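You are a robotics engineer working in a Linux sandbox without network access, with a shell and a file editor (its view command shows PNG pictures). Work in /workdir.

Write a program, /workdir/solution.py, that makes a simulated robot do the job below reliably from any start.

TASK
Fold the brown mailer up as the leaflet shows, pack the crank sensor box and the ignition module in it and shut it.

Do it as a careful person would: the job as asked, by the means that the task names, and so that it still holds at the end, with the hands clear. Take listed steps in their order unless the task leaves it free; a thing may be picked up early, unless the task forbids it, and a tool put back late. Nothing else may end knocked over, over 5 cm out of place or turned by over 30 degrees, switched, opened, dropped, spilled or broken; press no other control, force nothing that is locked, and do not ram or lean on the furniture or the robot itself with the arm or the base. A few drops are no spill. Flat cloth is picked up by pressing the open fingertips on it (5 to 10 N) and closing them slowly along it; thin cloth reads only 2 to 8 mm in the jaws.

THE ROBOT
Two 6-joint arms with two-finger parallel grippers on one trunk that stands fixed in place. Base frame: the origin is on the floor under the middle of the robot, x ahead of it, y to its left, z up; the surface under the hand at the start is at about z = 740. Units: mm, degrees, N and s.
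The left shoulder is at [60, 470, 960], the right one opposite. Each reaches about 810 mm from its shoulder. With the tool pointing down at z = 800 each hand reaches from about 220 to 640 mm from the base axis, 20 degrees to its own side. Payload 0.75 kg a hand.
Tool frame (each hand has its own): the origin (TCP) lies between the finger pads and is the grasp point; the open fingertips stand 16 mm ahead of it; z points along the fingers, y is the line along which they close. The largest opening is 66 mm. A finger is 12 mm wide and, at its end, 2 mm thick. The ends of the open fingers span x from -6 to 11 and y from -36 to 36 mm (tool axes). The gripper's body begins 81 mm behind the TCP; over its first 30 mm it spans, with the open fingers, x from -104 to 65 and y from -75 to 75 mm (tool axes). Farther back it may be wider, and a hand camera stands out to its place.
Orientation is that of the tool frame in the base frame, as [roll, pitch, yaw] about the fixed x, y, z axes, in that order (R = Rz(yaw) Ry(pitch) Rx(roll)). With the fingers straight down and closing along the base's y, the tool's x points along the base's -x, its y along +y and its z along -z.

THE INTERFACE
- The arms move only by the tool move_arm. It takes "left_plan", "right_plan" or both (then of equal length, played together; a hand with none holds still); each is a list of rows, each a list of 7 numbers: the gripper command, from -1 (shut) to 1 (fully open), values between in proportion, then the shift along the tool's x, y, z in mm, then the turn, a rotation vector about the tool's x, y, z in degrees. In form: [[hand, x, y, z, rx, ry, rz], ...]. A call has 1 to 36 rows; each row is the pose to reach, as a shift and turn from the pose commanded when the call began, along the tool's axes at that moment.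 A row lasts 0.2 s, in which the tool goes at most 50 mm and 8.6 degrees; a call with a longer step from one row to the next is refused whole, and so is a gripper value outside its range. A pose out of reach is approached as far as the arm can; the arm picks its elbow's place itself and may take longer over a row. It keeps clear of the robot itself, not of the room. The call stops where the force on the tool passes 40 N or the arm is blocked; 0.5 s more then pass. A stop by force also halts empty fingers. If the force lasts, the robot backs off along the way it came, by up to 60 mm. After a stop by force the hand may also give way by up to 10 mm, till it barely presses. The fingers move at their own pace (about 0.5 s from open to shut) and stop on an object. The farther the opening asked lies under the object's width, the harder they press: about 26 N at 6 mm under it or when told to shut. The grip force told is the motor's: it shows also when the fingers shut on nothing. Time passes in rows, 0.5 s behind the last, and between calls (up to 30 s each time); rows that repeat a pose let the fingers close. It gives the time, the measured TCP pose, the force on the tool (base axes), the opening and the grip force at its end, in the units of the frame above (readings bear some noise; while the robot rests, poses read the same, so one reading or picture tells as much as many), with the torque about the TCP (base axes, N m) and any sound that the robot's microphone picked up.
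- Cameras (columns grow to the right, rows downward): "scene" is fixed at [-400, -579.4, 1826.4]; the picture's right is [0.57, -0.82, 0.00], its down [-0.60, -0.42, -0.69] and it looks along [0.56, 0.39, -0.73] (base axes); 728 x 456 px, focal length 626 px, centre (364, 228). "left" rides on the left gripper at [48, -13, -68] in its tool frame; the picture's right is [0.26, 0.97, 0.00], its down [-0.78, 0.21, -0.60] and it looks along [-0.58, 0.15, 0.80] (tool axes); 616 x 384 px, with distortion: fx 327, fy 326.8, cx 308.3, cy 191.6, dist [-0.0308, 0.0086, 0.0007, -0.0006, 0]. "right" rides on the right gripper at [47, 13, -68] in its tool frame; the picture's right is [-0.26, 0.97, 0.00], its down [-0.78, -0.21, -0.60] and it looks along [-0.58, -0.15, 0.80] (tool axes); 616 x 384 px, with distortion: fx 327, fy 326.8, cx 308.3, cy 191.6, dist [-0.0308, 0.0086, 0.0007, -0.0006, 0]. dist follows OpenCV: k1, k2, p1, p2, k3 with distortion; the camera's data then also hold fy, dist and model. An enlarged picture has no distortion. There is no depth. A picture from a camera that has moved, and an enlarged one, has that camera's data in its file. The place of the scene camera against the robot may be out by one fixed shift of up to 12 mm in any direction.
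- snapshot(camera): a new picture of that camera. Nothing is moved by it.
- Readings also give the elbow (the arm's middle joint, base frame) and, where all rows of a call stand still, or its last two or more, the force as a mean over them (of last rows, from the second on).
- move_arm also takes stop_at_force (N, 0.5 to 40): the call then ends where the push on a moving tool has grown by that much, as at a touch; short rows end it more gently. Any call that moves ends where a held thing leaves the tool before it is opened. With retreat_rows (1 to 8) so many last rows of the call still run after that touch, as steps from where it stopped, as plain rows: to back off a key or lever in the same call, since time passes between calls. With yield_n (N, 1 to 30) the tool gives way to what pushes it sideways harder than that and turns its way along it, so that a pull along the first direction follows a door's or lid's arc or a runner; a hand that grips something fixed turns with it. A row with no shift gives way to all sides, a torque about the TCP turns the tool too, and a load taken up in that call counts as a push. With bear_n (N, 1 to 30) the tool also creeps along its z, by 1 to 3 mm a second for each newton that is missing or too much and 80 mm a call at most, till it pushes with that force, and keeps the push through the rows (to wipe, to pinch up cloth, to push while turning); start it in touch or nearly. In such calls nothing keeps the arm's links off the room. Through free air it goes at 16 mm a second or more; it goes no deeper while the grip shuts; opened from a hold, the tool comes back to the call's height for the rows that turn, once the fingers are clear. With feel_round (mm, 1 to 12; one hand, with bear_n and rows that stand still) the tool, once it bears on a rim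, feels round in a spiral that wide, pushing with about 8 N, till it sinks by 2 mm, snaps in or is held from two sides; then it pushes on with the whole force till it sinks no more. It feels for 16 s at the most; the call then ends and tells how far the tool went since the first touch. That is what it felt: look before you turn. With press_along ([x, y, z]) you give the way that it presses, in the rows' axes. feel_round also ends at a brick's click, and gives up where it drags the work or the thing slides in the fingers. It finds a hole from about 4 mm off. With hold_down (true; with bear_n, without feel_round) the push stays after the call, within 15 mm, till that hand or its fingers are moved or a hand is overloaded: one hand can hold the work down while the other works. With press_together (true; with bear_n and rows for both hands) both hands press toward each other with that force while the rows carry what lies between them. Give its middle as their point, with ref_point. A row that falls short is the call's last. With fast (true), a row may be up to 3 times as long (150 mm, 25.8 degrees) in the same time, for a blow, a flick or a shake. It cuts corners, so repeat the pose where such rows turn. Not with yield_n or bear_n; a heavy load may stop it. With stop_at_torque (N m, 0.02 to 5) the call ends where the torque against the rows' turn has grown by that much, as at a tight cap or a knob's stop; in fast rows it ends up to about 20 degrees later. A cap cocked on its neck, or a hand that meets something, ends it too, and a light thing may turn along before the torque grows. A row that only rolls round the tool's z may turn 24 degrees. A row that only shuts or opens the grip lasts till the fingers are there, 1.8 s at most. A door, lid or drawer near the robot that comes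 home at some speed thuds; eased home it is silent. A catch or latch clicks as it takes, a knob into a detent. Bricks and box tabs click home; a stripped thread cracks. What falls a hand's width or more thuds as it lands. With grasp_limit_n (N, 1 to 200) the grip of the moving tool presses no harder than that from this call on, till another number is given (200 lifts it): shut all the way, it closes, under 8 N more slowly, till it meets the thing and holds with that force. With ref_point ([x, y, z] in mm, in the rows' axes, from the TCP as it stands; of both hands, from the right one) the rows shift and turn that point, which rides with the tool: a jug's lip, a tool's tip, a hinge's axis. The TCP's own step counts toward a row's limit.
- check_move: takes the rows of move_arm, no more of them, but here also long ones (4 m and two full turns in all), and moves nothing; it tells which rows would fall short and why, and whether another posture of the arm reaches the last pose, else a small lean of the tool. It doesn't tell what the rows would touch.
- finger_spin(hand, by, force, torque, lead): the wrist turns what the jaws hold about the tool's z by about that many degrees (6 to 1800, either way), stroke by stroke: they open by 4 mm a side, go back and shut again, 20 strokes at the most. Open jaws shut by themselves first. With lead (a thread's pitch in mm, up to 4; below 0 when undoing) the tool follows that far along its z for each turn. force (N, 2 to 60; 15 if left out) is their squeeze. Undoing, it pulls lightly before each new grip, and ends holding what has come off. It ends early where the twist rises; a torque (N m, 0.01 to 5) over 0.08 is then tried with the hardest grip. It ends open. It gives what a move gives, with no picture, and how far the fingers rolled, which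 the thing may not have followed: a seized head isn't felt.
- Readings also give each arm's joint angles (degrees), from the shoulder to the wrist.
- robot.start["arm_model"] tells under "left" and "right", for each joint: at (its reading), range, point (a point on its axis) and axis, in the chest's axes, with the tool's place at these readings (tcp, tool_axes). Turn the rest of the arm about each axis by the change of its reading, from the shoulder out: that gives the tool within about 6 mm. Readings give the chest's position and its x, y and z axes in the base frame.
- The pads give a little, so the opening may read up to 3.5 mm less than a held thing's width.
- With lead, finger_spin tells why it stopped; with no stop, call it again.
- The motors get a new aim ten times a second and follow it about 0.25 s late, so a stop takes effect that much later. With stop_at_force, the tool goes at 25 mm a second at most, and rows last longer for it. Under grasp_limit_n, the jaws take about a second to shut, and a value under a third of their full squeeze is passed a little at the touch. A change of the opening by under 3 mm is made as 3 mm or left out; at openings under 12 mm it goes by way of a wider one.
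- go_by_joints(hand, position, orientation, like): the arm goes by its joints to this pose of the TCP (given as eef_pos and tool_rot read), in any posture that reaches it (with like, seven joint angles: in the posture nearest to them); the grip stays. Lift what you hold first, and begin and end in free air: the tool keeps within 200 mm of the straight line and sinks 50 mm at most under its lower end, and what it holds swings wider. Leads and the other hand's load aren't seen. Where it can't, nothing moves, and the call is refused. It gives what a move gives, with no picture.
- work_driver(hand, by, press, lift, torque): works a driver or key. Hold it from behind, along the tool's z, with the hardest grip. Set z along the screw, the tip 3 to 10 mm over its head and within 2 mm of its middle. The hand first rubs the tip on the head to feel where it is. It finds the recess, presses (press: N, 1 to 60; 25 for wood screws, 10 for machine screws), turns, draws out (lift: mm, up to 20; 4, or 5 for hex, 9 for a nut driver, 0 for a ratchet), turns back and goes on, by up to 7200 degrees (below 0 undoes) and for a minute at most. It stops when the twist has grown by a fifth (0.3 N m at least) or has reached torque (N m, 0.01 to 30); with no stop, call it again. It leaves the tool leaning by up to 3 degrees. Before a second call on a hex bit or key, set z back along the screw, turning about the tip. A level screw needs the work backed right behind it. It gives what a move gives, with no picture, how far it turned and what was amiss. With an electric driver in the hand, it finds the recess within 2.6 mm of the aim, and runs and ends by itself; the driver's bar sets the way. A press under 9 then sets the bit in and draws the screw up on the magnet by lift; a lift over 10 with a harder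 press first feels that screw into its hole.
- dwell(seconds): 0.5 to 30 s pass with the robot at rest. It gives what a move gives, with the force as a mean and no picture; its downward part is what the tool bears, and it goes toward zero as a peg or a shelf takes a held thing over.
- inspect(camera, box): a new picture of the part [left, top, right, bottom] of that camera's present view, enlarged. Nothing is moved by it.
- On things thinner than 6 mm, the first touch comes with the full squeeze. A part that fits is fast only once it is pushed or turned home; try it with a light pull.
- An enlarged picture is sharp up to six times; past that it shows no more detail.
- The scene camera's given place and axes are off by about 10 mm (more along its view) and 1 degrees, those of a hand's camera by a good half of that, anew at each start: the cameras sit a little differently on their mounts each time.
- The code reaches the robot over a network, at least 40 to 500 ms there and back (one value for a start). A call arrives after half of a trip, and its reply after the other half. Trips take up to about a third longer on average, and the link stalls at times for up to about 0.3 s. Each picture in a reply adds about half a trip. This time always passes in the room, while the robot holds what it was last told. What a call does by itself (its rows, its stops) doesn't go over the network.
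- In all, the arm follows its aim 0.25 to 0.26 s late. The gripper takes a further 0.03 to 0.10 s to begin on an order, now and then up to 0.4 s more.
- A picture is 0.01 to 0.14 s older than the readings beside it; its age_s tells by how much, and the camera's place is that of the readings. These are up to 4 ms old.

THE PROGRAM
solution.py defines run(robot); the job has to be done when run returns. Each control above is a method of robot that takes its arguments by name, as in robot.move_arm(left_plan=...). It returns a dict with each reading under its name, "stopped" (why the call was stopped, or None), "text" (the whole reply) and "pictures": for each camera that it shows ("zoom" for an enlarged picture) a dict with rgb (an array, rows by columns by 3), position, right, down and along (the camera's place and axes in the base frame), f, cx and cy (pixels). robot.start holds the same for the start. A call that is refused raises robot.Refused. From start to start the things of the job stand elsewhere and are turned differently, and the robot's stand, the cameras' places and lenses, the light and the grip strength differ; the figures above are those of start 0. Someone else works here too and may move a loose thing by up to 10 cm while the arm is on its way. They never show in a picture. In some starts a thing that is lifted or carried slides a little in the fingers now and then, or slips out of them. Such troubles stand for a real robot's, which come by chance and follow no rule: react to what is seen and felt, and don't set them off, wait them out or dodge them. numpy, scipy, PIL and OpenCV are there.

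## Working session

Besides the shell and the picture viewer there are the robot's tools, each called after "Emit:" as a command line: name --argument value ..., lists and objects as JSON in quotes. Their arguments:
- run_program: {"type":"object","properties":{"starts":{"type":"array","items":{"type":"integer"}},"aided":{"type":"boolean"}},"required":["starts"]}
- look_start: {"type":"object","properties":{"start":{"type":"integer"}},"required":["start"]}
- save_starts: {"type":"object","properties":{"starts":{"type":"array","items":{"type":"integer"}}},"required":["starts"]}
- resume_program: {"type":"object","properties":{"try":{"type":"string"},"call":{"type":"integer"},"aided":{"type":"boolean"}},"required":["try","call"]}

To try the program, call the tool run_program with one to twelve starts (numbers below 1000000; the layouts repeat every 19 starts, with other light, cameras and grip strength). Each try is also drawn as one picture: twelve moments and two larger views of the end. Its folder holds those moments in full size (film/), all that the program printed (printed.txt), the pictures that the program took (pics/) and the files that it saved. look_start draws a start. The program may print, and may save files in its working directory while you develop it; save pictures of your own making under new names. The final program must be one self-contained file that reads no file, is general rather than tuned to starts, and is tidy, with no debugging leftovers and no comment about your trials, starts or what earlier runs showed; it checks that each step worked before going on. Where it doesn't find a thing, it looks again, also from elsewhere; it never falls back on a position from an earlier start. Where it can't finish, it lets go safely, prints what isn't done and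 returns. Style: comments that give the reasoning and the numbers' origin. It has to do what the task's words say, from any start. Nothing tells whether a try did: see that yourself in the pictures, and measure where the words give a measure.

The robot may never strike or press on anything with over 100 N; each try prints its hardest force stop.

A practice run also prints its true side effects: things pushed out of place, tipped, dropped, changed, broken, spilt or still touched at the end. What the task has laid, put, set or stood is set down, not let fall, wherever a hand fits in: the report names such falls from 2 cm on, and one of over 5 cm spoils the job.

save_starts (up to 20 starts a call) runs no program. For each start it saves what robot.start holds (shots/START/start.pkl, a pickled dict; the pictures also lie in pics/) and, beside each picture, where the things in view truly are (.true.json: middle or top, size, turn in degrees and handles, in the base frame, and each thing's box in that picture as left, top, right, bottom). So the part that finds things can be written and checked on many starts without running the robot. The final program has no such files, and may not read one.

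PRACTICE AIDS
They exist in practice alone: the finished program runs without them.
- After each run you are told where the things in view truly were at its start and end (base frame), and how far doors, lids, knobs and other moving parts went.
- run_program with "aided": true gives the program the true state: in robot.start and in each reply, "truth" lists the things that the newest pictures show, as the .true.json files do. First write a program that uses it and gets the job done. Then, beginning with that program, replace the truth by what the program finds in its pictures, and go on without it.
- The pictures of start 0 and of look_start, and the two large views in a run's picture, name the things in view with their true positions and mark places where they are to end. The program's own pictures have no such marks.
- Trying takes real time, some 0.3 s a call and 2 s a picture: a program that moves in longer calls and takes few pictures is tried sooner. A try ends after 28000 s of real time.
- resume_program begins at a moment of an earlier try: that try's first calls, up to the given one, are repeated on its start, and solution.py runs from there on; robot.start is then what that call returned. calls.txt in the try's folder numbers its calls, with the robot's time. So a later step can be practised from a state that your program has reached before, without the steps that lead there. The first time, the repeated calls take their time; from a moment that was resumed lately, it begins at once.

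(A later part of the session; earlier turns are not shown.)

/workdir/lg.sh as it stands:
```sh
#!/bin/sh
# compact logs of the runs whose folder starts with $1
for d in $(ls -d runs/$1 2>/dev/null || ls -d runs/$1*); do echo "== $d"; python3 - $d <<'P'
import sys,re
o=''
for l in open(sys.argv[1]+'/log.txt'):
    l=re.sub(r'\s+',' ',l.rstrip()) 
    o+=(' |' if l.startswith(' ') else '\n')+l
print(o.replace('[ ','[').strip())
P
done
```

Emit:
run_program --starts '[2,5,6,7,8,9,10,11,13,14]' --aided true

```text
start 2: the program ran to its end; ended at 1103 s after 620 calls; force stops 0; side effects: none; picture: runs/056_start2/film.png
truly, at the start (base frame, mm): brown mailer middle [271.0, -79.0, 741.0], turned -88.0 degrees; crank sensor box middle [283.0, -494.0, 749.0], turned -94.0 degrees; brown mailer inside top [275.0, -79.0, 743.0], turned -88.0 degrees; ignition module middle [341.0, 280.0, 748.0], turned 78.0 degrees; brown mailer left back ear middle [352.0, 37.0, 741.0], turned to 0.0 degrees (shut 90.0, open 0.0); brown mailer left wall top middle [266.0, 81.0, 741.0], turned to 0.0 degrees (shut 90.0, open 0.0); brown mailer left outer wall middle [267.0, 46.0, 741.0], turned to -0.0 degrees (shut 90.0, open 0.0); brown mailer left inner wall middle [265.0, 115.0, 741.0], turned to 0.0 degrees (shut 90.0, open 0.0); brown mailer left lid wing middle [437.0, 31.0, 741.0], turned to 0.0 degrees (shut 90.0, open 0.0); brown mailer back wall middle [356.0, -76.0, 741.0], turned to -0.0 degrees (shut 90.0, open 0.0); brown mailer left front ear middle [183.0, 32.0, 741.0], turned to -0.0 degrees (shut 90.0, open 0.0); brown mailer lid middle [440.0, -74.0, 741.0], turned to -0.0 degrees (shut 90.0, open 0.0); brown mailer right lid wing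 middle [443.0, -179.0, 741.0], turned to 0.0 degrees (shut 90.0, open 0.0); brown mailer right back ear middle [358.0, -190.0, 741.0], turned to 0.0 degrees (shut 90.0, open 0.0); brown mailer right inner wall middle [276.0, -273.0, 741.0], turned to 0.0 degrees (shut 90.0, open 0.0); brown mailer front wall middle [186.0, -81.0, 741.0], turned to 0.0 degrees (shut 90.0, open 0.0)
truly, at the end (base frame, mm): brown mailer middle [416.0, 11.0, 741.0], turned -70.0 degrees; crank sensor box middle [426.0, -18.0, 752.0], turned -162.0 degrees; brown mailer inside top [420.0, 13.0, 743.0], turned -70.0 degrees; ignition module middle [416.0, 40.0, 751.0], turned -167.0 degrees; brown mailer left lid wing middle [384.0, 88.0, 815.0], turned to 88.3 degrees (shut 90.0, open 0.0); brown mailer left wall top middle [385.0, 96.0, 805.0], turned to 88.4 degrees (shut 90.0, open 0.0); brown mailer right lid wing middle [442.0, -67.0, 815.0], turned to 88.3 degrees (shut 90.0, open 0.0); brown mailer right wall top middle [448.0, -73.0, 805.0], turned to 88.9 degrees (shut 90.0, open 0.0); brown mailer left outer wall middle [384.0, 99.0, 773.0], turned to 89.6 degrees (shut 90.0, open 0.0); brown mailer right outer wall middle [449.0, -76.0, 773.0], turned to 89.6 degrees (shut 90.0, open 0.0); brown mailer right inner wall middle [446.0, -70.0, 774.0], turned to 90.5 degrees (shut 90.0, open 0.0); brown mailer tuck flap middle [360.0, -10.0, 855.0], turned to 52.5 degrees (shut 90.0, open 0.0); brown mailer lid middle [425.0, 15.0, 834.0], turned to 54.6 degrees (shut 90.0, open 0.0); brown mailer front wall middle [366.0, -7.0, 773.0], turned to 90.7 degrees (shut 90.0, open 0.0); brown mailer back wall middle [466.0, 30.0, 773.0], turned to 91.1 degrees (shut 90.0, open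 0.0); leaflet middle [701.0, -80.0, 873.0], turned -86.0 degrees
truly, parts that move: brown mailer left back ear turns from 90 (shut) to 0 (open) degrees: 0 at the start, -40.2 to 155.4 on the way, 89.5 at the end; brown mailer left wall top turns from 90 (shut) to 0 (open) degrees: 0 at the start, -1.6 to 99 on the way, 88.4 at the end; brown mailer left outer wall turns from 90 (shut) to 0 (open) degrees: -0 at the start, -0.2 to 90.4 on the way, 89.6 at the end; brown mailer left inner wall turns from 90 (shut) to 0 (open) degrees: 0 at the start, 0 to 110.5 on the way, 90.9 at the end; brown mailer left lid wing turns from 90 (shut) to 0 (open) degrees: 0 at the start, -5.4 to 148.4 on the way, 88.3 at the end; brown mailer back wall turns from 90 (shut) to 0 (open) degrees: -0 at the start, -0 to 151.1 on the way, 91.1 at the end; brown mailer left front ear turns from 90 (shut) to 0 (open) degrees: -0 at the start, -22.4 to 158.5 on the way, 89.5 at the end; brown mailer lid turns from 90 (shut) to 0 (open) degrees: -0 at the start, -1.5 to 87.1 on the way, 54.6 at the end
Stopped: could not shut the lid. Not done: shut the lid

start 5: the program ran to its end; ended at 1196 s after 589 calls; force stops 0; side effects: none; picture: runs/056_start5/film.png
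truly, at the start (base frame, mm): brown mailer middle [270.0, 52.0, 741.0], turned -87.0 degrees; crank sensor box middle [347.0, -348.0, 749.0], turned 85.0 degrees; ignition module middle [398.0, 285.0, 748.0], turned -151.0 degrees; brown mailer left back ear middle [347.0, 170.0, 741.0], turned to 0.0 degrees (shut 90.0, open 0.0); brown mailer left outer wall middle [262.0, 176.0, 741.0], turned to -0.0 degrees (shut 90.0, open 0.0); brown mailer back wall middle [355.0, 56.0, 741.0], turned to -0.0 degrees (shut 90.0, open 0.0); brown mailer left wall top middle [260.0, 211.0, 741.0], turned to 0.0 degrees (shut 90.0, open 0.0); brown mailer right outer wall middle [277.0, -73.0, 741.0], turned to -0.0 degrees (shut 90.0, open 0.0); brown mailer right wall top middle [279.0, -108.0, 741.0], turned to 0.0 degrees (shut 90.0, open 0.0); brown mailer left lid wing middle [433.0, 166.0, 741.0], turned to 0.0 degrees (shut 90.0, open 0.0); brown mailer right inner wall middle [281.0, -142.0, 741.0], turned to 0.0 degrees (shut 90.0, open 0.0); brown mailer left inner wall middle [258.0, 245.0, 741.0], turned to 0.0 degrees (shut 90.0, open 0.0); brown mailer right back ear middle [360.0, -57.0, 741.0], turned to 0.0 degrees (shut 90.0, open 0.0); brown mailer lid middle [439.0, 61.0, 741.0], turned to -0.0 degrees (shut 90.0, open 0.0); brown mailer left front ear middle [179.0, 160.0, 741.0], turned to -0.0 degrees (shut 90.0, open 0.0); brown mailer right lid wing middle [445.0, -44.0, 741.0], turned to 0.0 degrees (shut 90.0, open 0.0)
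truly, at the end (base frame, mm): brown mailer middle [403.0, -2.0, 741.0], turned -91.0 degrees; crank sensor box middle [405.0, -32.0, 752.0], turned 0.0 degrees; brown mailer inside top [407.0, -2.0, 743.0], turned -91.0 degrees; ignition module middle [410.0, 28.0, 751.0], turned 179.0 degrees; brown mailer right wall top middle [402.0, -92.0, 805.0], turned to 88.4 degrees (shut 90.0, open 0.0); brown mailer left wall top middle [404.0, 89.0, 805.0], turned to 89.7 degrees (shut 90.0, open 0.0); brown mailer right outer wall middle [402.0, -95.0, 773.0], turned to 89.6 degrees (shut 90.0, open 0.0); brown mailer left outer wall middle [404.0, 92.0, 773.0], turned to 89.6 degrees (shut 90.0, open 0.0); brown mailer right lid wing middle [403.0, -84.0, 779.0], turned to 89.1 degrees (shut 90.0, open 0.0); brown mailer right inner wall middle [402.0, -88.0, 774.0], turned to 91.0 degrees (shut 90.0, open 0.0); brown mailer left lid wing middle [405.0, 81.0, 779.0], turned to 89.1 degrees (shut 90.0, open 0.0); brown mailer left inner wall middle [404.0, 85.0, 774.0], turned to 89.7 degrees (shut 90.0, open 0.0); brown mailer right back ear middle [431.0, -92.0, 771.0], turned to 89.5 degrees (shut 90.0, open 0.0); brown mailer lid middle [403.0, -2.0, 802.0], turned to 91.5 degrees (shut 90.0, open 0.0); brown mailer tuck flap middle [351.0, -1.0, 772.0], turned to 88.1 degrees (shut 90.0, open 0.0); brown mailer front wall middle [348.0, -1.0, 773.0], turned to 89.3 degrees (shut 90.0, open 0.0)
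truly, parts that move: brown mailer left back ear turns from 90 (shut) to 0 (open) degrees: 0 at the start, -47.3 to 159.2 on the way, 89.5 at the end; brown mailer left outer wall turns from 90 (shut) to 0 (open) degrees: -0 at the start, -0.1 to 90.4 on the way, 89.6 at the end; brown mailer back wall turns from 90 (shut) to 0 (open) degrees: -0 at the start, -0 to 152.9 on the way, 91.1 at the end; brown mailer left wall top turns from 90 (shut) to 0 (open) degrees: 0 at the start, -0.2 to 98.6 on the way, 89.7 at the end; brown mailer right outer wall turns from 90 (shut) to 0 (open) degrees: -0 at the start, -0 to 90.5 on the way, 89.6 at the end; brown mailer right wall top turns from 90 (shut) to 0 (open) degrees: 0 at the start, -1.6 to 97.9 on the way, 88.4 at the end; brown mailer left lid wing turns from 90 (shut) to 0 (open) degrees: 0 at the start, -1.3 to 147.2 on the way, 89.1 at the end; brown mailer right inner wall turns from 90 (shut) to 0 (open) degrees: 0 at the start, 0 to 109.7 on the way, 91 at the end
The mailer is folded, packed and shut.

start 6: the program ran to its end; ended at 1322 s after 633 calls; force stops 0; side effects: none; picture: runs/056_start6/film.png
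truly, at the start (base frame, mm): brown mailer middle [293.0, 96.0, 741.0], turned -64.0 degrees; crank sensor box middle [520.0, -202.0, 749.0], turned -31.0 degrees; brown mailer inside top [297.0, 98.0, 743.0], turned -64.0 degrees; ignition module middle [289.0, 438.0, 748.0], turned -126.0 degrees; brown mailer left lid wing middle [400.0, 265.0, 741.0], turned to 0.0 degrees (shut 90.0, open 0.0); brown mailer right outer wall middle [348.0, -16.0, 741.0], turned to -0.0 degrees (shut 90.0, open 0.0); brown mailer right wall top middle [363.0, -48.0, 741.0], turned to 0.0 degrees (shut 90.0, open 0.0); brown mailer right inner wall middle [378.0, -79.0, 741.0], turned to 0.0 degrees (shut 90.0, open 0.0); brown mailer right back ear middle [419.0, 30.0, 741.0], turned to 0.0 degrees (shut 90.0, open 0.0); brown mailer right front ear middle [267.0, -43.0, 741.0], turned to -0.0 degrees (shut 90.0, open 0.0); brown mailer left back ear middle [319.0, 235.0, 741.0], turned to 0.0 degrees (shut 90.0, open 0.0); brown mailer tuck flap middle [518.0, 205.0, 741.0], turned to -0.0 degrees (shut 90.0, open 0.0); brown mailer back wall middle [371.0, 133.0, 741.0], turned to -0.0 degrees (shut 90.0, open 0.0); brown mailer front wall middle [217.0, 59.0, 741.0], turned to 0.0 degrees (shut 90.0, open 0.0); brown mailer lid middle [446.0, 170.0, 741.0], turned to -0.0 degrees (shut 90.0, open 0.0); brown mailer right lid wing middle [492.0, 75.0, 741.0], turned to 0.0 degrees (shut 90.0, open 0.0)
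truly, at the end (base frame, mm): brown mailer middle [427.0, 17.0, 741.0], turned -67.0 degrees; crank sensor box middle [440.0, -15.0, 752.0], turned 20.0 degrees; brown mailer inside top [431.0, 19.0, 743.0], turned -67.0 degrees; ignition module middle [421.0, 51.0, 751.0], turned -163.0 degrees; brown mailer left lid wing middle [391.0, 92.0, 815.0], turned to 88.6 degrees (shut 90.0, open 0.0); brown mailer right lid wing middle [457.0, -60.0, 815.0], turned to 88.2 degrees (shut 90.0, open 0.0); brown mailer left wall top middle [391.0, 100.0, 805.0], turned to 89.2 degrees (shut 90.0, open 0.0); brown mailer right wall top middle [463.0, -65.0, 805.0], turned to 88.5 degrees (shut 90.0, open 0.0); brown mailer left outer wall middle [390.0, 103.0, 773.0], turned to 89.6 degrees (shut 90.0, open 0.0); brown mailer right outer wall middle [464.0, -68.0, 773.0], turned to 89.6 degrees (shut 90.0, open 0.0); brown mailer right inner wall middle [461.0, -62.0, 774.0], turned to 90.8 degrees (shut 90.0, open 0.0); brown mailer tuck flap middle [372.0, -6.0, 856.0], turned to 52.3 degrees (shut 90.0, open 0.0); brown mailer lid middle [436.0, 21.0, 834.0], turned to 54.1 degrees (shut 90.0, open 0.0); brown mailer front wall middle [378.0, -4.0, 773.0], turned to 90.6 degrees (shut 90.0, open 0.0); brown mailer back wall middle [476.0, 39.0, 773.0], turned to 91.1 degrees (shut 90.0, open 0.0); leaflet middle [794.0, 67.0, 873.0], turned -87.0 degrees
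truly, parts that move: brown mailer left lid wing turns from 90 (shut) to 0 (open) degrees: 0 at the start, 0 to 151.4 on the way, 88.6 at the end; brown mailer right outer wall turns from 90 (shut) to 0 (open) degrees: -0 at the start, -0 to 90.5 on the way, 89.6 at the end; brown mailer right wall top turns from 90 (shut) to 0 (open) degrees: 0 at the start, -0.5 to 96.2 on the way, 88.5 at the end; brown mailer right inner wall turns from 90 (shut) to 0 (open) degrees: 0 at the start, -0.4 to 109.8 on the way, 90.8 at the end; brown mailer right back ear turns from 90 (shut) to 0 (open) degrees: 0 at the start, -36 to 157.2 on the way, 89.5 at the end; brown mailer right front ear turns from 90 (shut) to 0 (open) degrees: -0 at the start, -25.1 to 160.9 on the way, 89.5 at the end; brown mailer left back ear turns from 90 (shut) to 0 (open) degrees: 0 at the start, -36 to 158.9 on the way, 89.5 at the end; brown mailer tuck flap turns from 90 (shut) to 0 (open) degrees: -0 at the start, -0.9 to 112.1 on the way, 52.3 at the end
Stopped: could not shut the lid. Not done: shut the lid

start 7: the program ran to its end; ended at 1207 s after 571 calls; force stops 0; side effects: none; picture: runs/056_start7/film.png
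truly, at the start (base frame, mm): brown mailer middle [355.0, -34.0, 741.0], turned -81.0 degrees; crank sensor box middle [332.0, -392.0, 749.0], turned -169.0 degrees; brown mailer inside top [359.0, -33.0, 743.0], turned -81.0 degrees; ignition module middle [374.0, 292.0, 748.0], turned -9.0 degrees; brown mailer left outer wall middle [335.0, 90.0, 741.0], turned to -0.0 degrees (shut 90.0, open 0.0); brown mailer left wall top middle [330.0, 124.0, 741.0], turned to 0.0 degrees (shut 90.0, open 0.0); brown mailer left back ear middle [420.0, 92.0, 741.0], turned to 0.0 degrees (shut 90.0, open 0.0); brown mailer left inner wall middle [324.0, 158.0, 741.0], turned to 0.0 degrees (shut 90.0, open 0.0); brown mailer left front ear middle [254.0, 65.0, 741.0], turned to -0.0 degrees (shut 90.0, open 0.0); brown mailer back wall middle [440.0, -20.0, 741.0], turned to -0.0 degrees (shut 90.0, open 0.0); brown mailer front wall middle [271.0, -47.0, 741.0], turned to 0.0 degrees (shut 90.0, open 0.0); brown mailer left lid wing middle [506.0, 97.0, 741.0], turned to 0.0 degrees (shut 90.0, open 0.0); brown mailer right inner wall middle [386.0, -225.0, 741.0], turned to 0.0 degrees (shut 90.0, open 0.0); brown mailer lid middle [523.0, -7.0, 741.0], turned to -0.0 degrees (shut 90.0, open 0.0); brown mailer right wall top middle [380.0, -191.0, 741.0], turned to 0.0 degrees (shut 90.0, open 0.0); brown mailer right outer wall middle [375.0, -157.0, 741.0], turned to -0.0 degrees (shut 90.0, open 0.0)
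truly, at the end (base frame, mm): brown mailer middle [408.0, -3.0, 741.0], turned -91.0 degrees; crank sensor box middle [412.0, -33.0, 752.0], turned -180.0 degrees; brown mailer inside top [412.0, -3.0, 743.0], turned -91.0 degrees; ignition module middle [408.0, 29.0, 751.0], turned -2.0 degrees; brown mailer left wall top middle [409.0, 87.0, 804.0], turned to 92.1 degrees (shut 90.0, open 0.0); brown mailer right wall top middle [407.0, -93.0, 805.0], turned to 89.4 degrees (shut 90.0, open 0.0); brown mailer left outer wall middle [409.0, 91.0, 773.0], turned to 89.6 degrees (shut 90.0, open 0.0); brown mailer right outer wall middle [407.0, -96.0, 773.0], turned to 89.6 degrees (shut 90.0, open 0.0); brown mailer left lid wing middle [411.0, 79.0, 779.0], turned to 89.0 degrees (shut 90.0, open 0.0); brown mailer left inner wall middle [409.0, 83.0, 773.0], turned to 87.2 degrees (shut 90.0, open 0.0); brown mailer right lid wing middle [409.0, -85.0, 779.0], turned to 89.1 degrees (shut 90.0, open 0.0); brown mailer right inner wall middle [407.0, -89.0, 774.0], turned to 90.0 degrees (shut 90.0, open 0.0); brown mailer right back ear middle [437.0, -93.0, 771.0], turned to 89.5 degrees (shut 90.0, open 0.0); brown mailer lid middle [409.0, -3.0, 802.0], turned to 91.5 degrees (shut 90.0, open 0.0); brown mailer tuck flap middle [357.0, -2.0, 772.0], turned to 88.1 degrees (shut 90.0, open 0.0); brown mailer front wall middle [354.0, -2.0, 773.0], turned to 89.3 degrees (shut 90.0, open 0.0)
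truly, parts that move: brown mailer left outer wall turns from 90 (shut) to 0 (open) degrees: -0 at the start, -0.1 to 90.4 on the way, 89.6 at the end; brown mailer left wall top turns from 90 (shut) to 0 (open) degrees: 0 at the start, -0.6 to 99.1 on the way, 92.1 at the end; brown mailer left back ear turns from 90 (shut) to 0 (open) degrees: 0 at the start, -46.7 to 156.5 on the way, 89.5 at the end; brown mailer left inner wall turns from 90 (shut) to 0 (open) degrees: 0 at the start, 0 to 101.8 on the way, 87.2 at the end; brown mailer left front ear turns from 90 (shut) to 0 (open) degrees: -0 at the start, -27.5 to 155.6 on the way, 89.5 at the end; brown mailer back wall turns from 90 (shut) to 0 (open) degrees: -0 at the start, -0 to 153 on the way, 91 at the end; brown mailer front wall turns from 90 (shut) to 0 (open) degrees: 0 at the start, 0 to 148.2 on the way, 89.3 at the end; brown mailer left lid wing turns from 90 (shut) to 0 (open) degrees: 0 at the start, 0 to 147.3 on the way, 89 at the end
The mailer is folded, packed and shut.

start 8: the program ran to its end; ended at 348 s after 219 calls; force stops 0; side effects: none; picture: runs/056_start8/film.png
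truly, at the start (base frame, mm): brown mailer middle [344.0, 110.0, 741.0], turned -126.0 degrees; crank sensor box middle [400.0, -240.0, 749.0], turned 130.0 degrees; brown mailer inside top [347.0, 108.0, 743.0], turned -126.0 degrees; ignition module middle [366.0, 478.0, 748.0], turned -14.0 degrees; brown mailer right wall top middle [250.0, -20.0, 741.0], turned to 0.0 degrees (shut 90.0, open 0.0); brown mailer right outer wall middle [271.0, 8.0, 741.0], turned to -0.0 degrees (shut 90.0, open 0.0); brown mailer right inner wall middle [230.0, -48.0, 741.0], turned to 0.0 degrees (shut 90.0, open 0.0); brown mailer right back ear middle [346.0, -32.0, 741.0], turned to 0.0 degrees (shut 90.0, open 0.0); brown mailer left front ear middle [342.0, 251.0, 741.0], turned to -0.0 degrees (shut 90.0, open 0.0); brown mailer right front ear middle [209.0, 67.0, 741.0], turned to -0.0 degrees (shut 90.0, open 0.0); brown mailer right lid wing middle [420.0, -74.0, 741.0], turned to 0.0 degrees (shut 90.0, open 0.0); brown mailer left inner wall middle [457.0, 268.0, 741.0], turned to 0.0 degrees (shut 90.0, open 0.0); brown mailer left wall top middle [437.0, 240.0, 741.0], turned to 0.0 degrees (shut 90.0, open 0.0); brown mailer back wall middle [413.0, 60.0, 741.0], turned to -0.0 degrees (shut 90.0, open 0.0); brown mailer left outer wall middle [417.0, 211.0, 741.0], turned to -0.0 degrees (shut 90.0, open 0.0); brown mailer front wall middle [274.0, 160.0, 741.0], turned to 0.0 degrees (shut 90.0, open 0.0)
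truly, at the end (base frame, mm): brown mailer middle [326.0, 5.0, 743.0], turned -89.0 degrees; crank sensor box middle [538.0, -363.0, 749.0], turned 165.0 degrees; brown mailer inside top [330.0, 5.0, 744.0], turned -89.0 degrees; ignition module middle [537.0, 362.0, 748.0], turned 15.0 degrees; brown mailer left inner wall middle [323.0, 199.0, 744.0], turned to 0.1 degrees (shut 90.0, open 0.0); brown mailer right inner wall middle [329.0, -189.0, 743.0], turned to 0.2 degrees (shut 90.0, open 0.0); brown mailer left wall top middle [323.0, 165.0, 744.0], turned to -0.1 degrees (shut 90.0, open 0.0); brown mailer right wall top middle [328.0, -155.0, 743.0], turned to -0.2 degrees (shut 90.0, open 0.0); brown mailer left outer wall middle [324.0, 130.0, 743.0], turned to 0.5 degrees (shut 90.0, open 0.0); brown mailer right outer wall middle [328.0, -120.0, 743.0], turned to 0.1 degrees (shut 90.0, open 0.0); brown mailer left front ear middle [243.0, 117.0, 757.0], turned to 0.0 degrees (shut 90.0, open 0.0); brown mailer right front ear middle [246.0, -110.0, 757.0], turned to 0.0 degrees (shut 90.0, open 0.0); brown mailer left back ear middle [408.0, 120.0, 742.0], turned to 0.1 degrees (shut 90.0, open 0.0); brown mailer right back ear middle [412.0, -108.0, 742.0], turned to 0.0 degrees (shut 90.0, open 0.0); brown mailer right lid wing middle [497.0, -94.0, 755.0], turned to 34.6 degrees (shut 90.0, open 0.0); brown mailer front wall middle [243.0, 3.0, 758.0], turned to 22.8 degrees (shut 90.0, open 0.0)
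truly, parts that move: brown mailer right wall top turns from 90 (shut) to 0 (open) degrees: 0 at the start, -0.2 to 0 on the way, -0.2 at the end; brown mailer right outer wall turns from 90 (shut) to 0 (open) degrees: -0 at the start, -0 to 0.9 on the way, 0.1 at the end; brown mailer right inner wall turns from 90 (shut) to 0 (open) degrees: 0 at the start, 0 to 0.3 on the way, 0.2 at the end; brown mailer right back ear turns from 90 (shut) to 0 (open) degrees: 0 at the start, 0 to 0 on the way, 0 at the end; brown mailer left front ear turns from 90 (shut) to 0 (open) degrees: -0 at the start, -0 to 0.1 on the way, 0 at the end; brown mailer right front ear turns from 90 (shut) to 0 (open) degrees: -0 at the start, -0 to -0 on the way, 0 at the end; brown mailer right lid wing turns from 90 (shut) to 0 (open) degrees: 0 at the start, 0 to 71 on the way, 34.6 at the end; brown mailer left inner wall turns from 90 (shut) to 0 (open) degrees: 0 at the start, 0 to 0.2 on the way, 0.1 at the end
Stopped: could not raise the back wall. Not done: crease the walls, fold the front and back wall, fold the ears, roll in the side walls, pack the goods, fold the tuck flap and the wings, shut the lid

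start 9: the program ran to its end; ended at 1021 s after 607 calls; force stops 0; side effects: none; picture: runs/056_start9/film.png
truly, at the start (base frame, mm): brown mailer middle [369.0, -103.0, 741.0], turned -95.0 degrees; crank sensor box middle [471.0, -358.0, 749.0], turned -122.0 degrees; brown mailer inside top [373.0, -103.0, 743.0], turned -95.0 degrees; ignition module middle [452.0, 157.0, 748.0], turned 115.0 degrees; brown mailer left wall top middle [384.0, 56.0, 741.0], turned to 0.0 degrees (shut 90.0, open 0.0); brown mailer left outer wall middle [381.0, 21.0, 741.0], turned to -0.0 degrees (shut 90.0, open 0.0); brown mailer left inner wall middle [387.0, 90.0, 741.0], turned to 0.0 degrees (shut 90.0, open 0.0); brown mailer left front ear middle [296.0, 18.0, 741.0], turned to -0.0 degrees (shut 90.0, open 0.0); brown mailer left back ear middle [463.0, 3.0, 741.0], turned to 0.0 degrees (shut 90.0, open 0.0); brown mailer front wall middle [284.0, -95.0, 741.0], turned to 0.0 degrees (shut 90.0, open 0.0); brown mailer right inner wall middle [352.0, -296.0, 741.0], turned to 0.0 degrees (shut 90.0, open 0.0); brown mailer right wall top middle [355.0, -262.0, 741.0], turned to 0.0 degrees (shut 90.0, open 0.0); brown mailer right back ear middle [443.0, -224.0, 741.0], turned to 0.0 degrees (shut 90.0, open 0.0); brown mailer back wall middle [455.0, -111.0, 741.0], turned to -0.0 degrees (shut 90.0, open 0.0); brown mailer right outer wall middle [358.0, -228.0, 741.0], turned to -0.0 degrees (shut 90.0, open 0.0); brown mailer left lid wing middle [548.0, -14.0, 741.0], turned to 0.0 degrees (shut 90.0, open 0.0)
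truly, at the end (base frame, mm): brown mailer middle [419.0, -6.0, 741.0], turned -89.0 degrees; crank sensor box middle [421.0, -37.0, 752.0], turned -177.0 degrees; ignition module middle [425.0, 23.0, 751.0], turned 179.0 degrees; brown mailer right wall top middle [421.0, -97.0, 805.0], turned to 89.3 degrees (shut 90.0, open 0.0); brown mailer left wall top middle [417.0, 84.0, 805.0], turned to 89.4 degrees (shut 90.0, open 0.0); brown mailer right outer wall middle [421.0, -100.0, 773.0], turned to 89.6 degrees (shut 90.0, open 0.0); brown mailer left outer wall middle [417.0, 87.0, 773.0], turned to 89.6 degrees (shut 90.0, open 0.0); brown mailer right lid wing middle [422.0, -89.0, 779.0], turned to 89.1 degrees (shut 90.0, open 0.0); brown mailer left lid wing middle [418.0, 76.0, 779.0], turned to 89.1 degrees (shut 90.0, open 0.0); brown mailer right inner wall middle [421.0, -93.0, 774.0], turned to 90.0 degrees (shut 90.0, open 0.0); brown mailer left inner wall middle [417.0, 80.0, 774.0], turned to 89.9 degrees (shut 90.0, open 0.0); brown mailer right back ear middle [451.0, -96.0, 771.0], turned to 89.5 degrees (shut 90.0, open 0.0); brown mailer lid middle [419.0, -6.0, 802.0], turned to 91.5 degrees (shut 90.0, open 0.0); brown mailer tuck flap middle [368.0, -8.0, 772.0], turned to 88.1 degrees (shut 90.0, open 0.0); brown mailer front wall middle [365.0, -8.0, 773.0], turned to 89.3 degrees (shut 90.0, open 0.0); brown mailer back wall middle [472.0, -5.0, 773.0], turned to 91.0 degrees (shut 90.0, open 0.0)
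truly, parts that move: brown mailer left wall top turns from 90 (shut) to 0 (open) degrees: 0 at the start, -0.2 to 98.5 on the way, 89.4 at the end; brown mailer left outer wall turns from 90 (shut) to 0 (open) degrees: -0 at the start, -0.9 to 90.4 on the way, 89.6 at the end; brown mailer left inner wall turns from 90 (shut) to 0 (open) degrees: 0 at the start, 0 to 108.8 on the way, 89.9 at the end; brown mailer left front ear turns from 90 (shut) to 0 (open) degrees: -0 at the start, -26.1 to 155.4 on the way, 89.5 at the end; brown mailer left back ear turns from 90 (shut) to 0 (open) degrees: 0 at the start, -39.8 to 152.8 on the way, 89.5 at the end; brown mailer front wall turns from 90 (shut) to 0 (open) degrees: 0 at the start, 0 to 147.8 on the way, 89.3 at the end; brown mailer right inner wall turns from 90 (shut) to 0 (open) degrees: 0 at the start, 0 to 111.1 on the way, 90 at the end; brown mailer right wall top turns from 90 (shut) to 0 (open) degrees: 0 at the start, -0.2 to 96.9 on the way, 89.3 at the end
The mailer is folded, packed and shut.

start 10: the program ran to its end; ended at 982 s after 574 calls; force stops 0; side effects: none; picture: runs/056_start10/film.png
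truly, at the start (base frame, mm): brown mailer middle [316.0, 13.0, 741.0], turned -122.0 degrees; crank sensor box middle [344.0, -372.0, 749.0], turned -7.0 degrees; brown mailer inside top [320.0, 11.0, 743.0], turned -122.0 degrees; ignition module middle [440.0, 343.0, 748.0], turned -143.0 degrees; brown mailer right lid wing middle [404.0, -166.0, 741.0], turned to 0.0 degrees (shut 90.0, open 0.0); brown mailer right back ear middle [327.0, -128.0, 741.0], turned to 0.0 degrees (shut 90.0, open 0.0); brown mailer lid middle [460.0, -77.0, 741.0], turned to -0.0 degrees (shut 90.0, open 0.0); brown mailer back wall middle [389.0, -32.0, 741.0], turned to -0.0 degrees (shut 90.0, open 0.0); brown mailer tuck flap middle [528.0, -120.0, 741.0], turned to -0.0 degrees (shut 90.0, open 0.0); brown mailer right outer wall middle [250.0, -92.0, 741.0], turned to -0.0 degrees (shut 90.0, open 0.0); brown mailer right wall top middle [231.0, -122.0, 741.0], turned to 0.0 degrees (shut 90.0, open 0.0); brown mailer right inner wall middle [213.0, -151.0, 741.0], turned to 0.0 degrees (shut 90.0, open 0.0); brown mailer left lid wing middle [516.0, 12.0, 741.0], turned to 0.0 degrees (shut 90.0, open 0.0); brown mailer left back ear middle [448.0, 65.0, 741.0], turned to 0.0 degrees (shut 90.0, open 0.0); brown mailer left front ear middle [306.0, 155.0, 741.0], turned to -0.0 degrees (shut 90.0, open 0.0); brown mailer left outer wall middle [383.0, 119.0, 741.0], turned to -0.0 degrees (shut 90.0, open 0.0)
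truly, at the end (base frame, mm): brown mailer middle [402.0, -5.0, 741.0], turned -90.0 degrees; crank sensor box middle [404.0, -31.0, 752.0], turned 1.0 degrees; brown mailer inside top [406.0, -5.0, 743.0], turned -90.0 degrees; ignition module middle [410.0, 24.0, 751.0], turned 178.0 degrees; brown mailer left wall top middle [403.0, 85.0, 805.0], turned to 89.1 degrees (shut 90.0, open 0.0); brown mailer right wall top middle [402.0, -96.0, 805.0], turned to 88.1 degrees (shut 90.0, open 0.0); brown mailer left outer wall middle [403.0, 88.0, 773.0], turned to 89.6 degrees (shut 90.0, open 0.0); brown mailer right outer wall middle [401.0, -99.0, 773.0], turned to 89.6 degrees (shut 90.0, open 0.0); brown mailer left lid wing middle [404.0, 77.0, 779.0], turned to 89.1 degrees (shut 90.0, open 0.0); brown mailer left inner wall middle [403.0, 81.0, 774.0], turned to 90.2 degrees (shut 90.0, open 0.0); brown mailer right lid wing middle [403.0, -88.0, 779.0], turned to 89.2 degrees (shut 90.0, open 0.0); brown mailer right inner wall middle [402.0, -92.0, 774.0], turned to 91.3 degrees (shut 90.0, open 0.0); brown mailer right back ear middle [431.0, -96.0, 771.0], turned to 89.5 degrees (shut 90.0, open 0.0); brown mailer lid middle [403.0, -5.0, 802.0], turned to 91.5 degrees (shut 90.0, open 0.0); brown mailer front wall middle [348.0, -5.0, 773.0], turned to 89.3 degrees (shut 90.0, open 0.0); brown mailer tuck flap middle [351.0, -5.0, 772.0], turned to 88.1 degrees (shut 90.0, open 0.0)
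truly, parts that move: brown mailer right lid wing turns from 90 (shut) to 0 (open) degrees: 0 at the start, -19.2 to 153.4 on the way, 89.2 at the end; brown mailer right back ear turns from 90 (shut) to 0 (open) degrees: 0 at the start, -40.2 to 155.8 on the way, 89.5 at the end; brown mailer lid turns from 90 (shut) to 0 (open) degrees: -0 at the start, -2 to 91.5 on the way, 91.5 at the end; brown mailer back wall turns from 90 (shut) to 0 (open) degrees: -0 at the start, -0 to 151.1 on the way, 91 at the end; brown mailer tuck flap turns from 90 (shut) to 0 (open) degrees: -0 at the start, -0.2 to 117.5 on the way, 88.1 at the end; brown mailer right outer wall turns from 90 (shut) to 0 (open) degrees: -0 at the start, -0.1 to 90.4 on the way, 89.6 at the end; brown mailer right wall top turns from 90 (shut) to 0 (open) degrees: 0 at the start, -0.7 to 96.5 on the way, 88.1 at the end; brown mailer right inner wall turns from 90 (shut) to 0 (open) degrees: 0 at the start, 0 to 109.7 on the way, 91.3 at the end
The mailer is folded, packed and shut.

start 11: the program ran to its end; ended at 199 s after 146 calls; force stops 0; side effects: none; picture: runs/056_start11/film.png
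truly, at the start (base frame, mm): brown mailer middle [349.0, 74.0, 741.0], turned -115.0 degrees; crank sensor box middle [452.0, -296.0, 749.0], turned 178.0 degrees; brown mailer inside top [352.0, 72.0, 743.0], turned -115.0 degrees; ignition module middle [326.0, 415.0, 748.0], turned -97.0 degrees; brown mailer left wall top middle [418.0, 218.0, 741.0], turned to 0.0 degrees (shut 90.0, open 0.0); brown mailer left inner wall middle [432.0, 249.0, 741.0], turned to 0.0 degrees (shut 90.0, open 0.0); brown mailer left outer wall middle [403.0, 187.0, 741.0], turned to -0.0 degrees (shut 90.0, open 0.0); brown mailer left front ear middle [322.0, 213.0, 741.0], turned to -0.0 degrees (shut 90.0, open 0.0); brown mailer left back ear middle [474.0, 140.0, 741.0], turned to 0.0 degrees (shut 90.0, open 0.0); brown mailer front wall middle [272.0, 110.0, 741.0], turned to 0.0 degrees (shut 90.0, open 0.0); brown mailer back wall middle [426.0, 37.0, 741.0], turned to -0.0 degrees (shut 90.0, open 0.0); brown mailer left lid wing middle [547.0, 96.0, 741.0], turned to 0.0 degrees (shut 90.0, open 0.0); brown mailer right wall top middle [280.0, -71.0, 741.0], turned to 0.0 degrees (shut 90.0, open 0.0); brown mailer right inner wall middle [265.0, -102.0, 741.0], turned to 0.0 degrees (shut 90.0, open 0.0); brown mailer right outer wall middle [295.0, -39.0, 741.0], turned to -0.0 degrees (shut 90.0, open 0.0); brown mailer right front ear middle [224.0, 7.0, 741.0], turned to -0.0 degrees (shut 90.0, open 0.0)
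truly, at the end (base frame, mm): brown mailer middle [349.0, 74.0, 742.0], turned -115.0 degrees; crank sensor box middle [452.0, -296.0, 749.0], turned 178.0 degrees; brown mailer inside top [352.0, 72.0, 743.0], turned -115.0 degrees; ignition module middle [326.0, 415.0, 748.0], turned -97.0 degrees; brown mailer left front ear middle [322.0, 213.0, 742.0], turned to 0.0 degrees (shut 90.0, open 0.0); brown mailer left inner wall middle [432.0, 249.0, 742.0], turned to 0.0 degrees (shut 90.0, open 0.0); brown mailer left wall top middle [417.0, 218.0, 742.0], turned to -0.0 degrees (shut 90.0, open 0.0); brown mailer left outer wall middle [403.0, 187.0, 742.0], turned to 0.0 degrees (shut 90.0, open 0.0); brown mailer front wall middle [272.0, 110.0, 742.0], turned to 0.0 degrees (shut 90.0, open 0.0); brown mailer left back ear middle [474.0, 140.0, 742.0], turned to 0.0 degrees (shut 90.0, open 0.0)
truly, parts that move: brown mailer left wall top turns from 90 (shut) to 0 (open) degrees: 0 at the start, 0 to 0 on the way, -0 at the end; brown mailer left inner wall turns from 90 (shut) to 0 (open) degrees: 0 at the start, 0 to 0 on the way, 0 at the end; brown mailer left outer wall turns from 90 (shut) to 0 (open) degrees: -0 at the start, -0 to -0 on the way, 0 at the end; brown mailer left front ear turns from 90 (shut) to 0 (open) degrees: -0 at the start, -0 to -0 on the way, 0 at the end; brown mailer left back ear turns from 90 (shut) to 0 (open) degrees: 0 at the start, 0 to 0 on the way, 0 at the end; brown mailer front wall turns from 90 (shut) to 0 (open) degrees: 0 at the start, 0 to 0 on the way, 0 at the end; brown mailer back wall turns from 90 (shut) to 0 (open) degrees: -0 at the start, -0 to -0 on the way, 0 at the end; brown mailer left lid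 wing turns from 90 (shut) to 0 (open) degrees: 0 at the start, 0 to 0 on the way, 0 at the end
Trying again: the ignition module keeps moving
Trying again: the ignition module keeps moving
Trying again: the ignition module keeps moving
Trying again: the ignition module keeps moving
Trying again: the ignition module keeps moving
Stopped: the ignition module could not be put aside. Not done: put the goods aside, crease the walls, fold the front and back wall, fold the ears, roll in the side walls, pack the goods, fold the tuck flap and the wings, shut the lid

start 13: the program ran to its end; ended at 1039 s after 623 calls; force stops 0; side effects: none; picture: runs/056_start13/film.png
truly, at the start (base frame, mm): brown mailer middle [341.0, -84.0, 741.0], turned -99.0 degrees; crank sensor box middle [390.0, -412.0, 749.0], turned -66.0 degrees; brown mailer inside top [344.0, -85.0, 743.0], turned -99.0 degrees; ignition module middle [284.0, 171.0, 748.0], turned -10.0 degrees; brown mailer right inner wall middle [311.0, -276.0, 741.0], turned to 0.0 degrees (shut 90.0, open 0.0); brown mailer right wall top middle [317.0, -242.0, 741.0], turned to 0.0 degrees (shut 90.0, open 0.0); brown mailer right outer wall middle [322.0, -208.0, 741.0], turned to -0.0 degrees (shut 90.0, open 0.0); brown mailer right back ear middle [407.0, -209.0, 741.0], turned to 0.0 degrees (shut 90.0, open 0.0); brown mailer left outer wall middle [359.0, 39.0, 741.0], turned to -0.0 degrees (shut 90.0, open 0.0); brown mailer right front ear middle [240.0, -184.0, 741.0], turned to -0.0 degrees (shut 90.0, open 0.0); brown mailer left wall top middle [364.0, 74.0, 741.0], turned to 0.0 degrees (shut 90.0, open 0.0); brown mailer left front ear middle [274.0, 41.0, 741.0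], turned to -0.0 degrees (shut 90.0, open 0.0); brown mailer left inner wall middle [370.0, 108.0, 741.0], turned to 0.0 degrees (shut 90.0, open 0.0); brown mailer left back ear middle [441.0, 15.0, 741.0], turned to 0.0 degrees (shut 90.0, open 0.0); brown mailer right lid wing middle [492.0, -214.0, 741.0], turned to 0.0 degrees (shut 90.0, open 0.0); brown mailer front wall middle [256.0, -72.0, 741.0], turned to 0.0 degrees (shut 90.0, open 0.0)
truly, at the end (base frame, mm): brown mailer middle [418.0, 19.0, 741.0], turned -93.0 degrees; crank sensor box middle [423.0, -14.0, 752.0], turned -4.0 degrees; brown mailer inside top [422.0, 18.0, 743.0], turned -93.0 degrees; ignition module middle [419.0, 47.0, 751.0], turned -4.0 degrees; brown mailer left wall top middle [423.0, 109.0, 805.0], turned to 89.1 degrees (shut 90.0, open 0.0); brown mailer right wall top middle [413.0, -71.0, 805.0], turned to 89.5 degrees (shut 90.0, open 0.0); brown mailer left outer wall middle [423.0, 112.0, 773.0], turned to 89.6 degrees (shut 90.0, open 0.0); brown mailer right outer wall middle [413.0, -75.0, 773.0], turned to 89.6 degrees (shut 90.0, open 0.0); brown mailer left lid wing middle [423.0, 101.0, 779.0], turned to 89.1 degrees (shut 90.0, open 0.0); brown mailer left inner wall middle [422.0, 105.0, 774.0], turned to 90.2 degrees (shut 90.0, open 0.0); brown mailer right lid wing middle [415.0, -64.0, 779.0], turned to 89.1 degrees (shut 90.0, open 0.0); brown mailer right inner wall middle [413.0, -68.0, 774.0], turned to 89.9 degrees (shut 90.0, open 0.0); brown mailer right back ear middle [442.0, -73.0, 771.0], turned to 89.5 degrees (shut 90.0, open 0.0); brown mailer lid middle [418.0, 19.0, 802.0], turned to 91.5 degrees (shut 90.0, open 0.0); brown mailer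 front wall middle [363.0, 22.0, 773.0], turned to 89.3 degrees (shut 90.0, open 0.0); brown mailer tuck flap middle [366.0, 21.0, 772.0], turned to 88.1 degrees (shut 90.0, open 0.0)
truly, parts that move: brown mailer right inner wall turns from 90 (shut) to 0 (open) degrees: 0 at the start, 0 to 103.2 on the way, 89.9 at the end; brown mailer right wall top turns from 90 (shut) to 0 (open) degrees: 0 at the start, -1.6 to 98.6 on the way, 89.5 at the end; brown mailer right outer wall turns from 90 (shut) to 0 (open) degrees: -0 at the start, -0.1 to 90.4 on the way, 89.6 at the end; brown mailer right back ear turns from 90 (shut) to 0 (open) degrees: 0 at the start, -33.8 to 152 on the way, 89.5 at the end; brown mailer left outer wall turns from 90 (shut) to 0 (open) degrees: -0 at the start, -0.2 to 90.4 on the way, 89.6 at the end; brown mailer right front ear turns from 90 (shut) to 0 (open) degrees: -0 at the start, -24.2 to 160.2 on the way, 89.5 at the end; brown mailer left wall top turns from 90 (shut) to 0 (open) degrees: 0 at the start, -0.2 to 99.2 on the way, 89.1 at the end; brown mailer left front ear turns from 90 (shut) to 0 (open) degrees: -0 at the start, -24.2 to 160 on the way, 89.5 at the end
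Trying again: the crank sensor box is not in the hand
The mailer is folded, packed and shut.

start 14: the program ran to its end; ended at 1060 s after 587 calls; force stops 0; side effects: none; picture: runs/056_start14/film.png
truly, at the start (base frame, mm): brown mailer middle [323.0, 3.0, 741.0], turned -73.0 degrees; crank sensor box middle [421.0, -244.0, 749.0], turned 17.0 degrees; brown mailer inside top [327.0, 4.0, 743.0], turned -73.0 degrees; ignition module middle [332.0, 370.0, 748.0], turned -179.0 degrees; brown mailer right inner wall middle [380.0, -183.0, 741.0], turned to 0.0 degrees (shut 90.0, open 0.0); brown mailer right wall top middle [370.0, -150.0, 741.0], turned to 0.0 degrees (shut 90.0, open 0.0); brown mailer right outer wall middle [360.0, -117.0, 741.0], turned to -0.0 degrees (shut 90.0, open 0.0); brown mailer right back ear middle [437.0, -81.0, 741.0], turned to 0.0 degrees (shut 90.0, open 0.0); brown mailer right front ear middle [276.0, -130.0, 741.0], turned to -0.0 degrees (shut 90.0, open 0.0); brown mailer left back ear middle [371.0, 136.0, 741.0], turned to 0.0 degrees (shut 90.0, open 0.0); brown mailer right lid wing middle [516.0, -48.0, 741.0], turned to 0.0 degrees (shut 90.0, open 0.0); brown mailer left inner wall middle [267.0, 189.0, 741.0], turned to 0.0 degrees (shut 90.0, open 0.0); brown mailer left wall top middle [277.0, 156.0, 741.0], turned to 0.0 degrees (shut 90.0, open 0.0); brown mailer left lid wing middle [455.0, 153.0, 741.0], turned to 0.0 degrees (shut 90.0, open 0.0); brown mailer back wall middle [405.0, 28.0, 741.0], turned to -0.0 degrees (shut 90.0, open 0.0); brown mailer left outer wall middle [287.0, 123.0, 741.0], turned to -0.0 degrees (shut 90.0, open 0.0)
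truly, at the end (base frame, mm): brown mailer middle [419.0, -5.0, 741.0], turned -89.0 degrees; crank sensor box middle [426.0, -38.0, 752.0], turned 2.0 degrees; brown mailer inside top [423.0, -5.0, 743.0], turned -89.0 degrees; ignition module middle [424.0, 29.0, 751.0], turned -179.0 degrees; brown mailer left wall top middle [417.0, 85.0, 804.0], turned to 93.2 degrees (shut 90.0, open 0.0); brown mailer right wall top middle [421.0, -95.0, 805.0], turned to 88.7 degrees (shut 90.0, open 0.0); brown mailer left outer wall middle [417.0, 89.0, 773.0], turned to 89.6 degrees (shut 90.0, open 0.0); brown mailer right outer wall middle [421.0, -98.0, 773.0], turned to 89.6 degrees (shut 90.0, open 0.0); brown mailer left lid wing middle [418.0, 77.0, 779.0], turned to 89.0 degrees (shut 90.0, open 0.0); brown mailer left inner wall middle [417.0, 81.0, 773.0], turned to 86.1 degrees (shut 90.0, open 0.0); brown mailer right lid wing middle [422.0, -87.0, 779.0], turned to 89.1 degrees (shut 90.0, open 0.0); brown mailer right inner wall middle [421.0, -91.0, 774.0], turned to 90.6 degrees (shut 90.0, open 0.0); brown mailer right back ear middle [451.0, -94.0, 771.0], turned to 89.5 degrees (shut 90.0, open 0.0); brown mailer lid middle [419.0, -5.0, 802.0], turned to 91.5 degrees (shut 90.0, open 0.0); brown mailer tuck flap middle [368.0, -6.0, 772.0], turned to 88.1 degrees (shut 90.0, open 0.0); brown mailer front wall middle [365.0, -6.0, 773.0], turned to 89.3 degrees (shut 90.0, open 0.0)
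truly, parts that move: brown mailer right inner wall turns from 90 (shut) to 0 (open) degrees: 0 at the start, 0 to 111.5 on the way, 90.6 at the end; brown mailer right wall top turns from 90 (shut) to 0 (open) degrees: 0 at the start, -0.3 to 98.4 on the way, 88.7 at the end; brown mailer right outer wall turns from 90 (shut) to 0 (open) degrees: -0 at the start, -0.1 to 90.4 on the way, 89.6 at the end; brown mailer right back ear turns from 90 (shut) to 0 (open) degrees: 0 at the start, -30.7 to 152.4 on the way, 89.5 at the end; brown mailer right front ear turns from 90 (shut) to 0 (open) degrees: -0 at the start, -20.2 to 158.4 on the way, 89.5 at the end; brown mailer left back ear turns from 90 (shut) to 0 (open) degrees: 0 at the start, -30.7 to 156.8 on the way, 89.5 at the end; brown mailer right lid wing turns from 90 (shut) to 0 (open) degrees: 0 at the start, -19.7 to 151.2 on the way, 89.1 at the end; brown mailer left inner wall turns from 90 (shut) to 0 (open) degrees: 0 at the start, 0 to 111.2 on the way, 86.1 at the end
The mailer is folded, packed and shut.
```

```bash
cd /workdir; cp -r src dev/src_056
for d in runs/056*; do echo -n "${d#runs/056_}: "; grep "AGAIN\|BLOCKED\|STOP\|short" $d/log.txt | sed 's/ AGAIN//; s/, [0-9]*s)/)/; s/stopped in row.*: the held.*/held/; s/  */ /g' | uniq | tr '\n' ';' | cut -c1-420; echo; done
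./lg.sh 056_start11 | cut -c1-700;  ./lg.sh 056_start8 | tail -9 | cut -c1-300; ./lg.sh 056_start2 | grep -A9 "^shut the lid (" | cut -c1-250;  ./lg.sh 056_start6 | grep -A9 "^shut the lid (" | cut -c1-250
```

```text
start10: 
start11: BLOCKED the ignition module keeps moving;

start13: slide (113); STOP 493 held;BLOCKED the crank sensor box is not in the hand;

start14: slide (114);

start2:  short 137 ['left hand out of reach, approached as far as the arm can'] ["row 4 (row 4: the arm would meet the robot's body; short by 6.0 mm and 1.0 degrees)"];shut the lid (568);shut the lid (594);

start5:  STOP 561 held; STOP 563 held; STOP 564 held;

start6: curl the right side (333);shut the lid (583);shut the lid (609);

start7: 
start8: slide (107);lift the wing (140);raise the back wall (194);raise the back wall (206);

start9: slide (134);

== runs/056_start11
CAL 1.7 15 [352.9 75.1 -25.3] off [3.9 1. 0.1] L [-0.5 0.3 -0.5 1.1 -0.3 2.1] R [0.5 0.4 -0.4 -0.3 -2. -1.6]
park ignition module (54, 75s) | [56] ignit [329. 414. 263.] 0.85 err [-0.4 -2. -0.1] z748 | [59] ignit [331.5 433.7 803. ] 0.77 err [2.1 17.7 179.9] z748 | [63] ignit [328. 413.7 263. ] 0.81 err [-1.4 -2.3 -0.1] z748 | [67] ignit [331.7 433.5 804. ] 0.78 err [2.3 17.5 -179.1] z748
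BLOCKED the ignition module keeps moving | [72] ignit [329. 414. 263.] 0.85 err [-0.4 -2. -0.1] z748 | [75] ignit [329.1 413.9 623. ] 0.77 err [-0.3 -2.1 -0.1] z748 | [78] ignit [331.6 433.6 803. ] 0.69 err [2.2 17.6 179.9] z748 | [82] ignit [329.1 413.6 264. ] 0.81 err [-0.3 -2.4 0.9] z748 | [86] ignit [331.6 434.4 803. ] 0.77 err [2.2 18.4 179.9] z748
BLOCKED the ignition module keeps moving | [91] ignit [329. 414. 263.] 0.85 err [-0.4 -2. -0.1] z748 | [94] ignit [329. 414. 263.] 0.76 err [-0.4 -2. -0.1] z748 | [99] ignit [331.5 433.7 803. ] 0.72 err [2.1 17.7 179.9] z748 | [103] ignit [328. 413.7 263. ] 0.81 err [-1.4 -2.3 -0.1] z748 | [107] ignit [331.7 433.5 804. ] 0.79 err [2.3 17.5 -179.1] z748
BLOCKED the ignition module keeps moving | [112] ignit [329. 414. 264.] 0.85 err [-0.4 -2. 0.9] z748 | [115] ignit [329.1 413.9 623. ] 0.78 err [-0.3 -2.1 -0.1] z748 | [117] ignit [331.6 433.6 803. ] 0.69 err [2.2 17.6 179.9] z748 | [121] ignit [329.1 413.6 264. ] 0.82 err [-0.3 -2.4 0.9] z748 | [125] ignit [331.6 433.4 803. ] 0.77 err [2.2 17.4 179.9] z748
BLOCKED the ignition module keeps moving | [130] ignit [329. 414. 263.] 0.85 err [-0.4 -2. -0.1] z748 | [133] ignit [331.5 433.7 803. ] 0.78 err [2.1 17.7 179.9] z748 | [137] ignit [329. 413.7 264. ] 0.81 err [-0.4 -2.3 0.9] z748 | [141] ignit [331.6 433.5 803. ] 0.77 err [2.1 17.5 179.9] z748
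BLOCKED the ignition module keeps moving | [146] ignit [329. 414. 263.] 0.84 err [-0.4 -2. -0.1] z748
FAILED the ignition module could not be put aside
END calls 146 t 198.5 cpu 13
slide AGAIN (107, 142s) | [121] q0.24 moved [0.6 2.9 -0.5]
lift the wing (121, 160s) | [129] q0.24 moved [3.7 -2.3 0.3] err [2.6 -1.9 0.3] | [140] q0.23 err [1.8 -3.2 0.2]
lift the wing AGAIN (140, 188s) | [150] q0.22 err [1.8 -2.3 0.1] RLW=33
crease the front wall (150, 206s) | [159] q0.21 err [2. -1.2 0.1] | [174] q0.26 moved [-2.7 2.7 0.3] err [2.6 -1.3 0.1] FW=23? RLW=33
raise the back wall (174, 249s) | [182] q0.25 | [194] q0.25 err [2.9 -1.4 -0.1] RLW=33?
raise the back wall AGAIN (194, 286s) | [206] q0.26 err [2.2 -0.8 -0. ] RLW=32?
raise the back wall AGAIN (206, 313s) | [216] q0.26 err [2.2 -0.8 0.2] RLW=33?
FAILED could not raise the back wall
END calls 219 t 347.7 cpu 18 FW=23 RLW=33
shut the lid (539, 948s) | [548] q0.30 moved [-2.2 0.4 1.3] LLW=91(86) | [563] q0.30 moved [7.1 10.3 8.4] L=56(54) TF=51? RLW=84(88) | [565] q0.32 L=54 TF=51?
shut the lid AGAIN (568, 1007s) | [576] q0.30 RLW=82(88) | [591] q0.31 moved [4.6 4.3 4.9] L=55 TF=51(52) RLW=82(88)
shut the lid AGAIN (594, 1055s) | [602] q0.30 RLW=82(88) | [617] q0.33 moved [3.9 5. 5.1] L=55 TF=51? RLW=82(88)
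FAILED could not shut the lid
END calls 620 t 1103.2 cpu 50 FW=89 BW=91 L=55 TF=51 LFE=90 LBE=90 LLW=91 LOW=90 LWT=86 LIW=94 RFE=90 RBE=90 RLW=82 ROW=90 RWT=86 RIW=94
shut the lid (553, 1141s) | [564] q0.30 | [578] q0.17 moved [5.6 5.9 9.1] err [-4.6 -1.7 -0.1] BW=86(91) L=59(54) TF=52? | [580] q0.33 moved [4.3 1. 0.5] BW=90 L=55(54) TF=50?
shut the lid AGAIN (583, 1212s) | [591] q0.31 | [606] q0.31 moved [5.1 4.5 6.6] L=55 TF=52
shut the lid AGAIN (609, 1268s) | [617] q0.32 RLW=82(88) | [630] q0.32 moved [5.5 4.2 5.6] L=55 TF=52 RLW=84(88)
FAILED could not shut the lid
END calls 633 t 1321.3 cpu 50 FW=90 BW=91 L=55 TF=52 LFE=90 LBE=90 LLW=92 LOW=90 LWT=86 LIW=94 RFE=90 RBE=90 RLW=84 ROW=90 RWT=86 RIW=94
```

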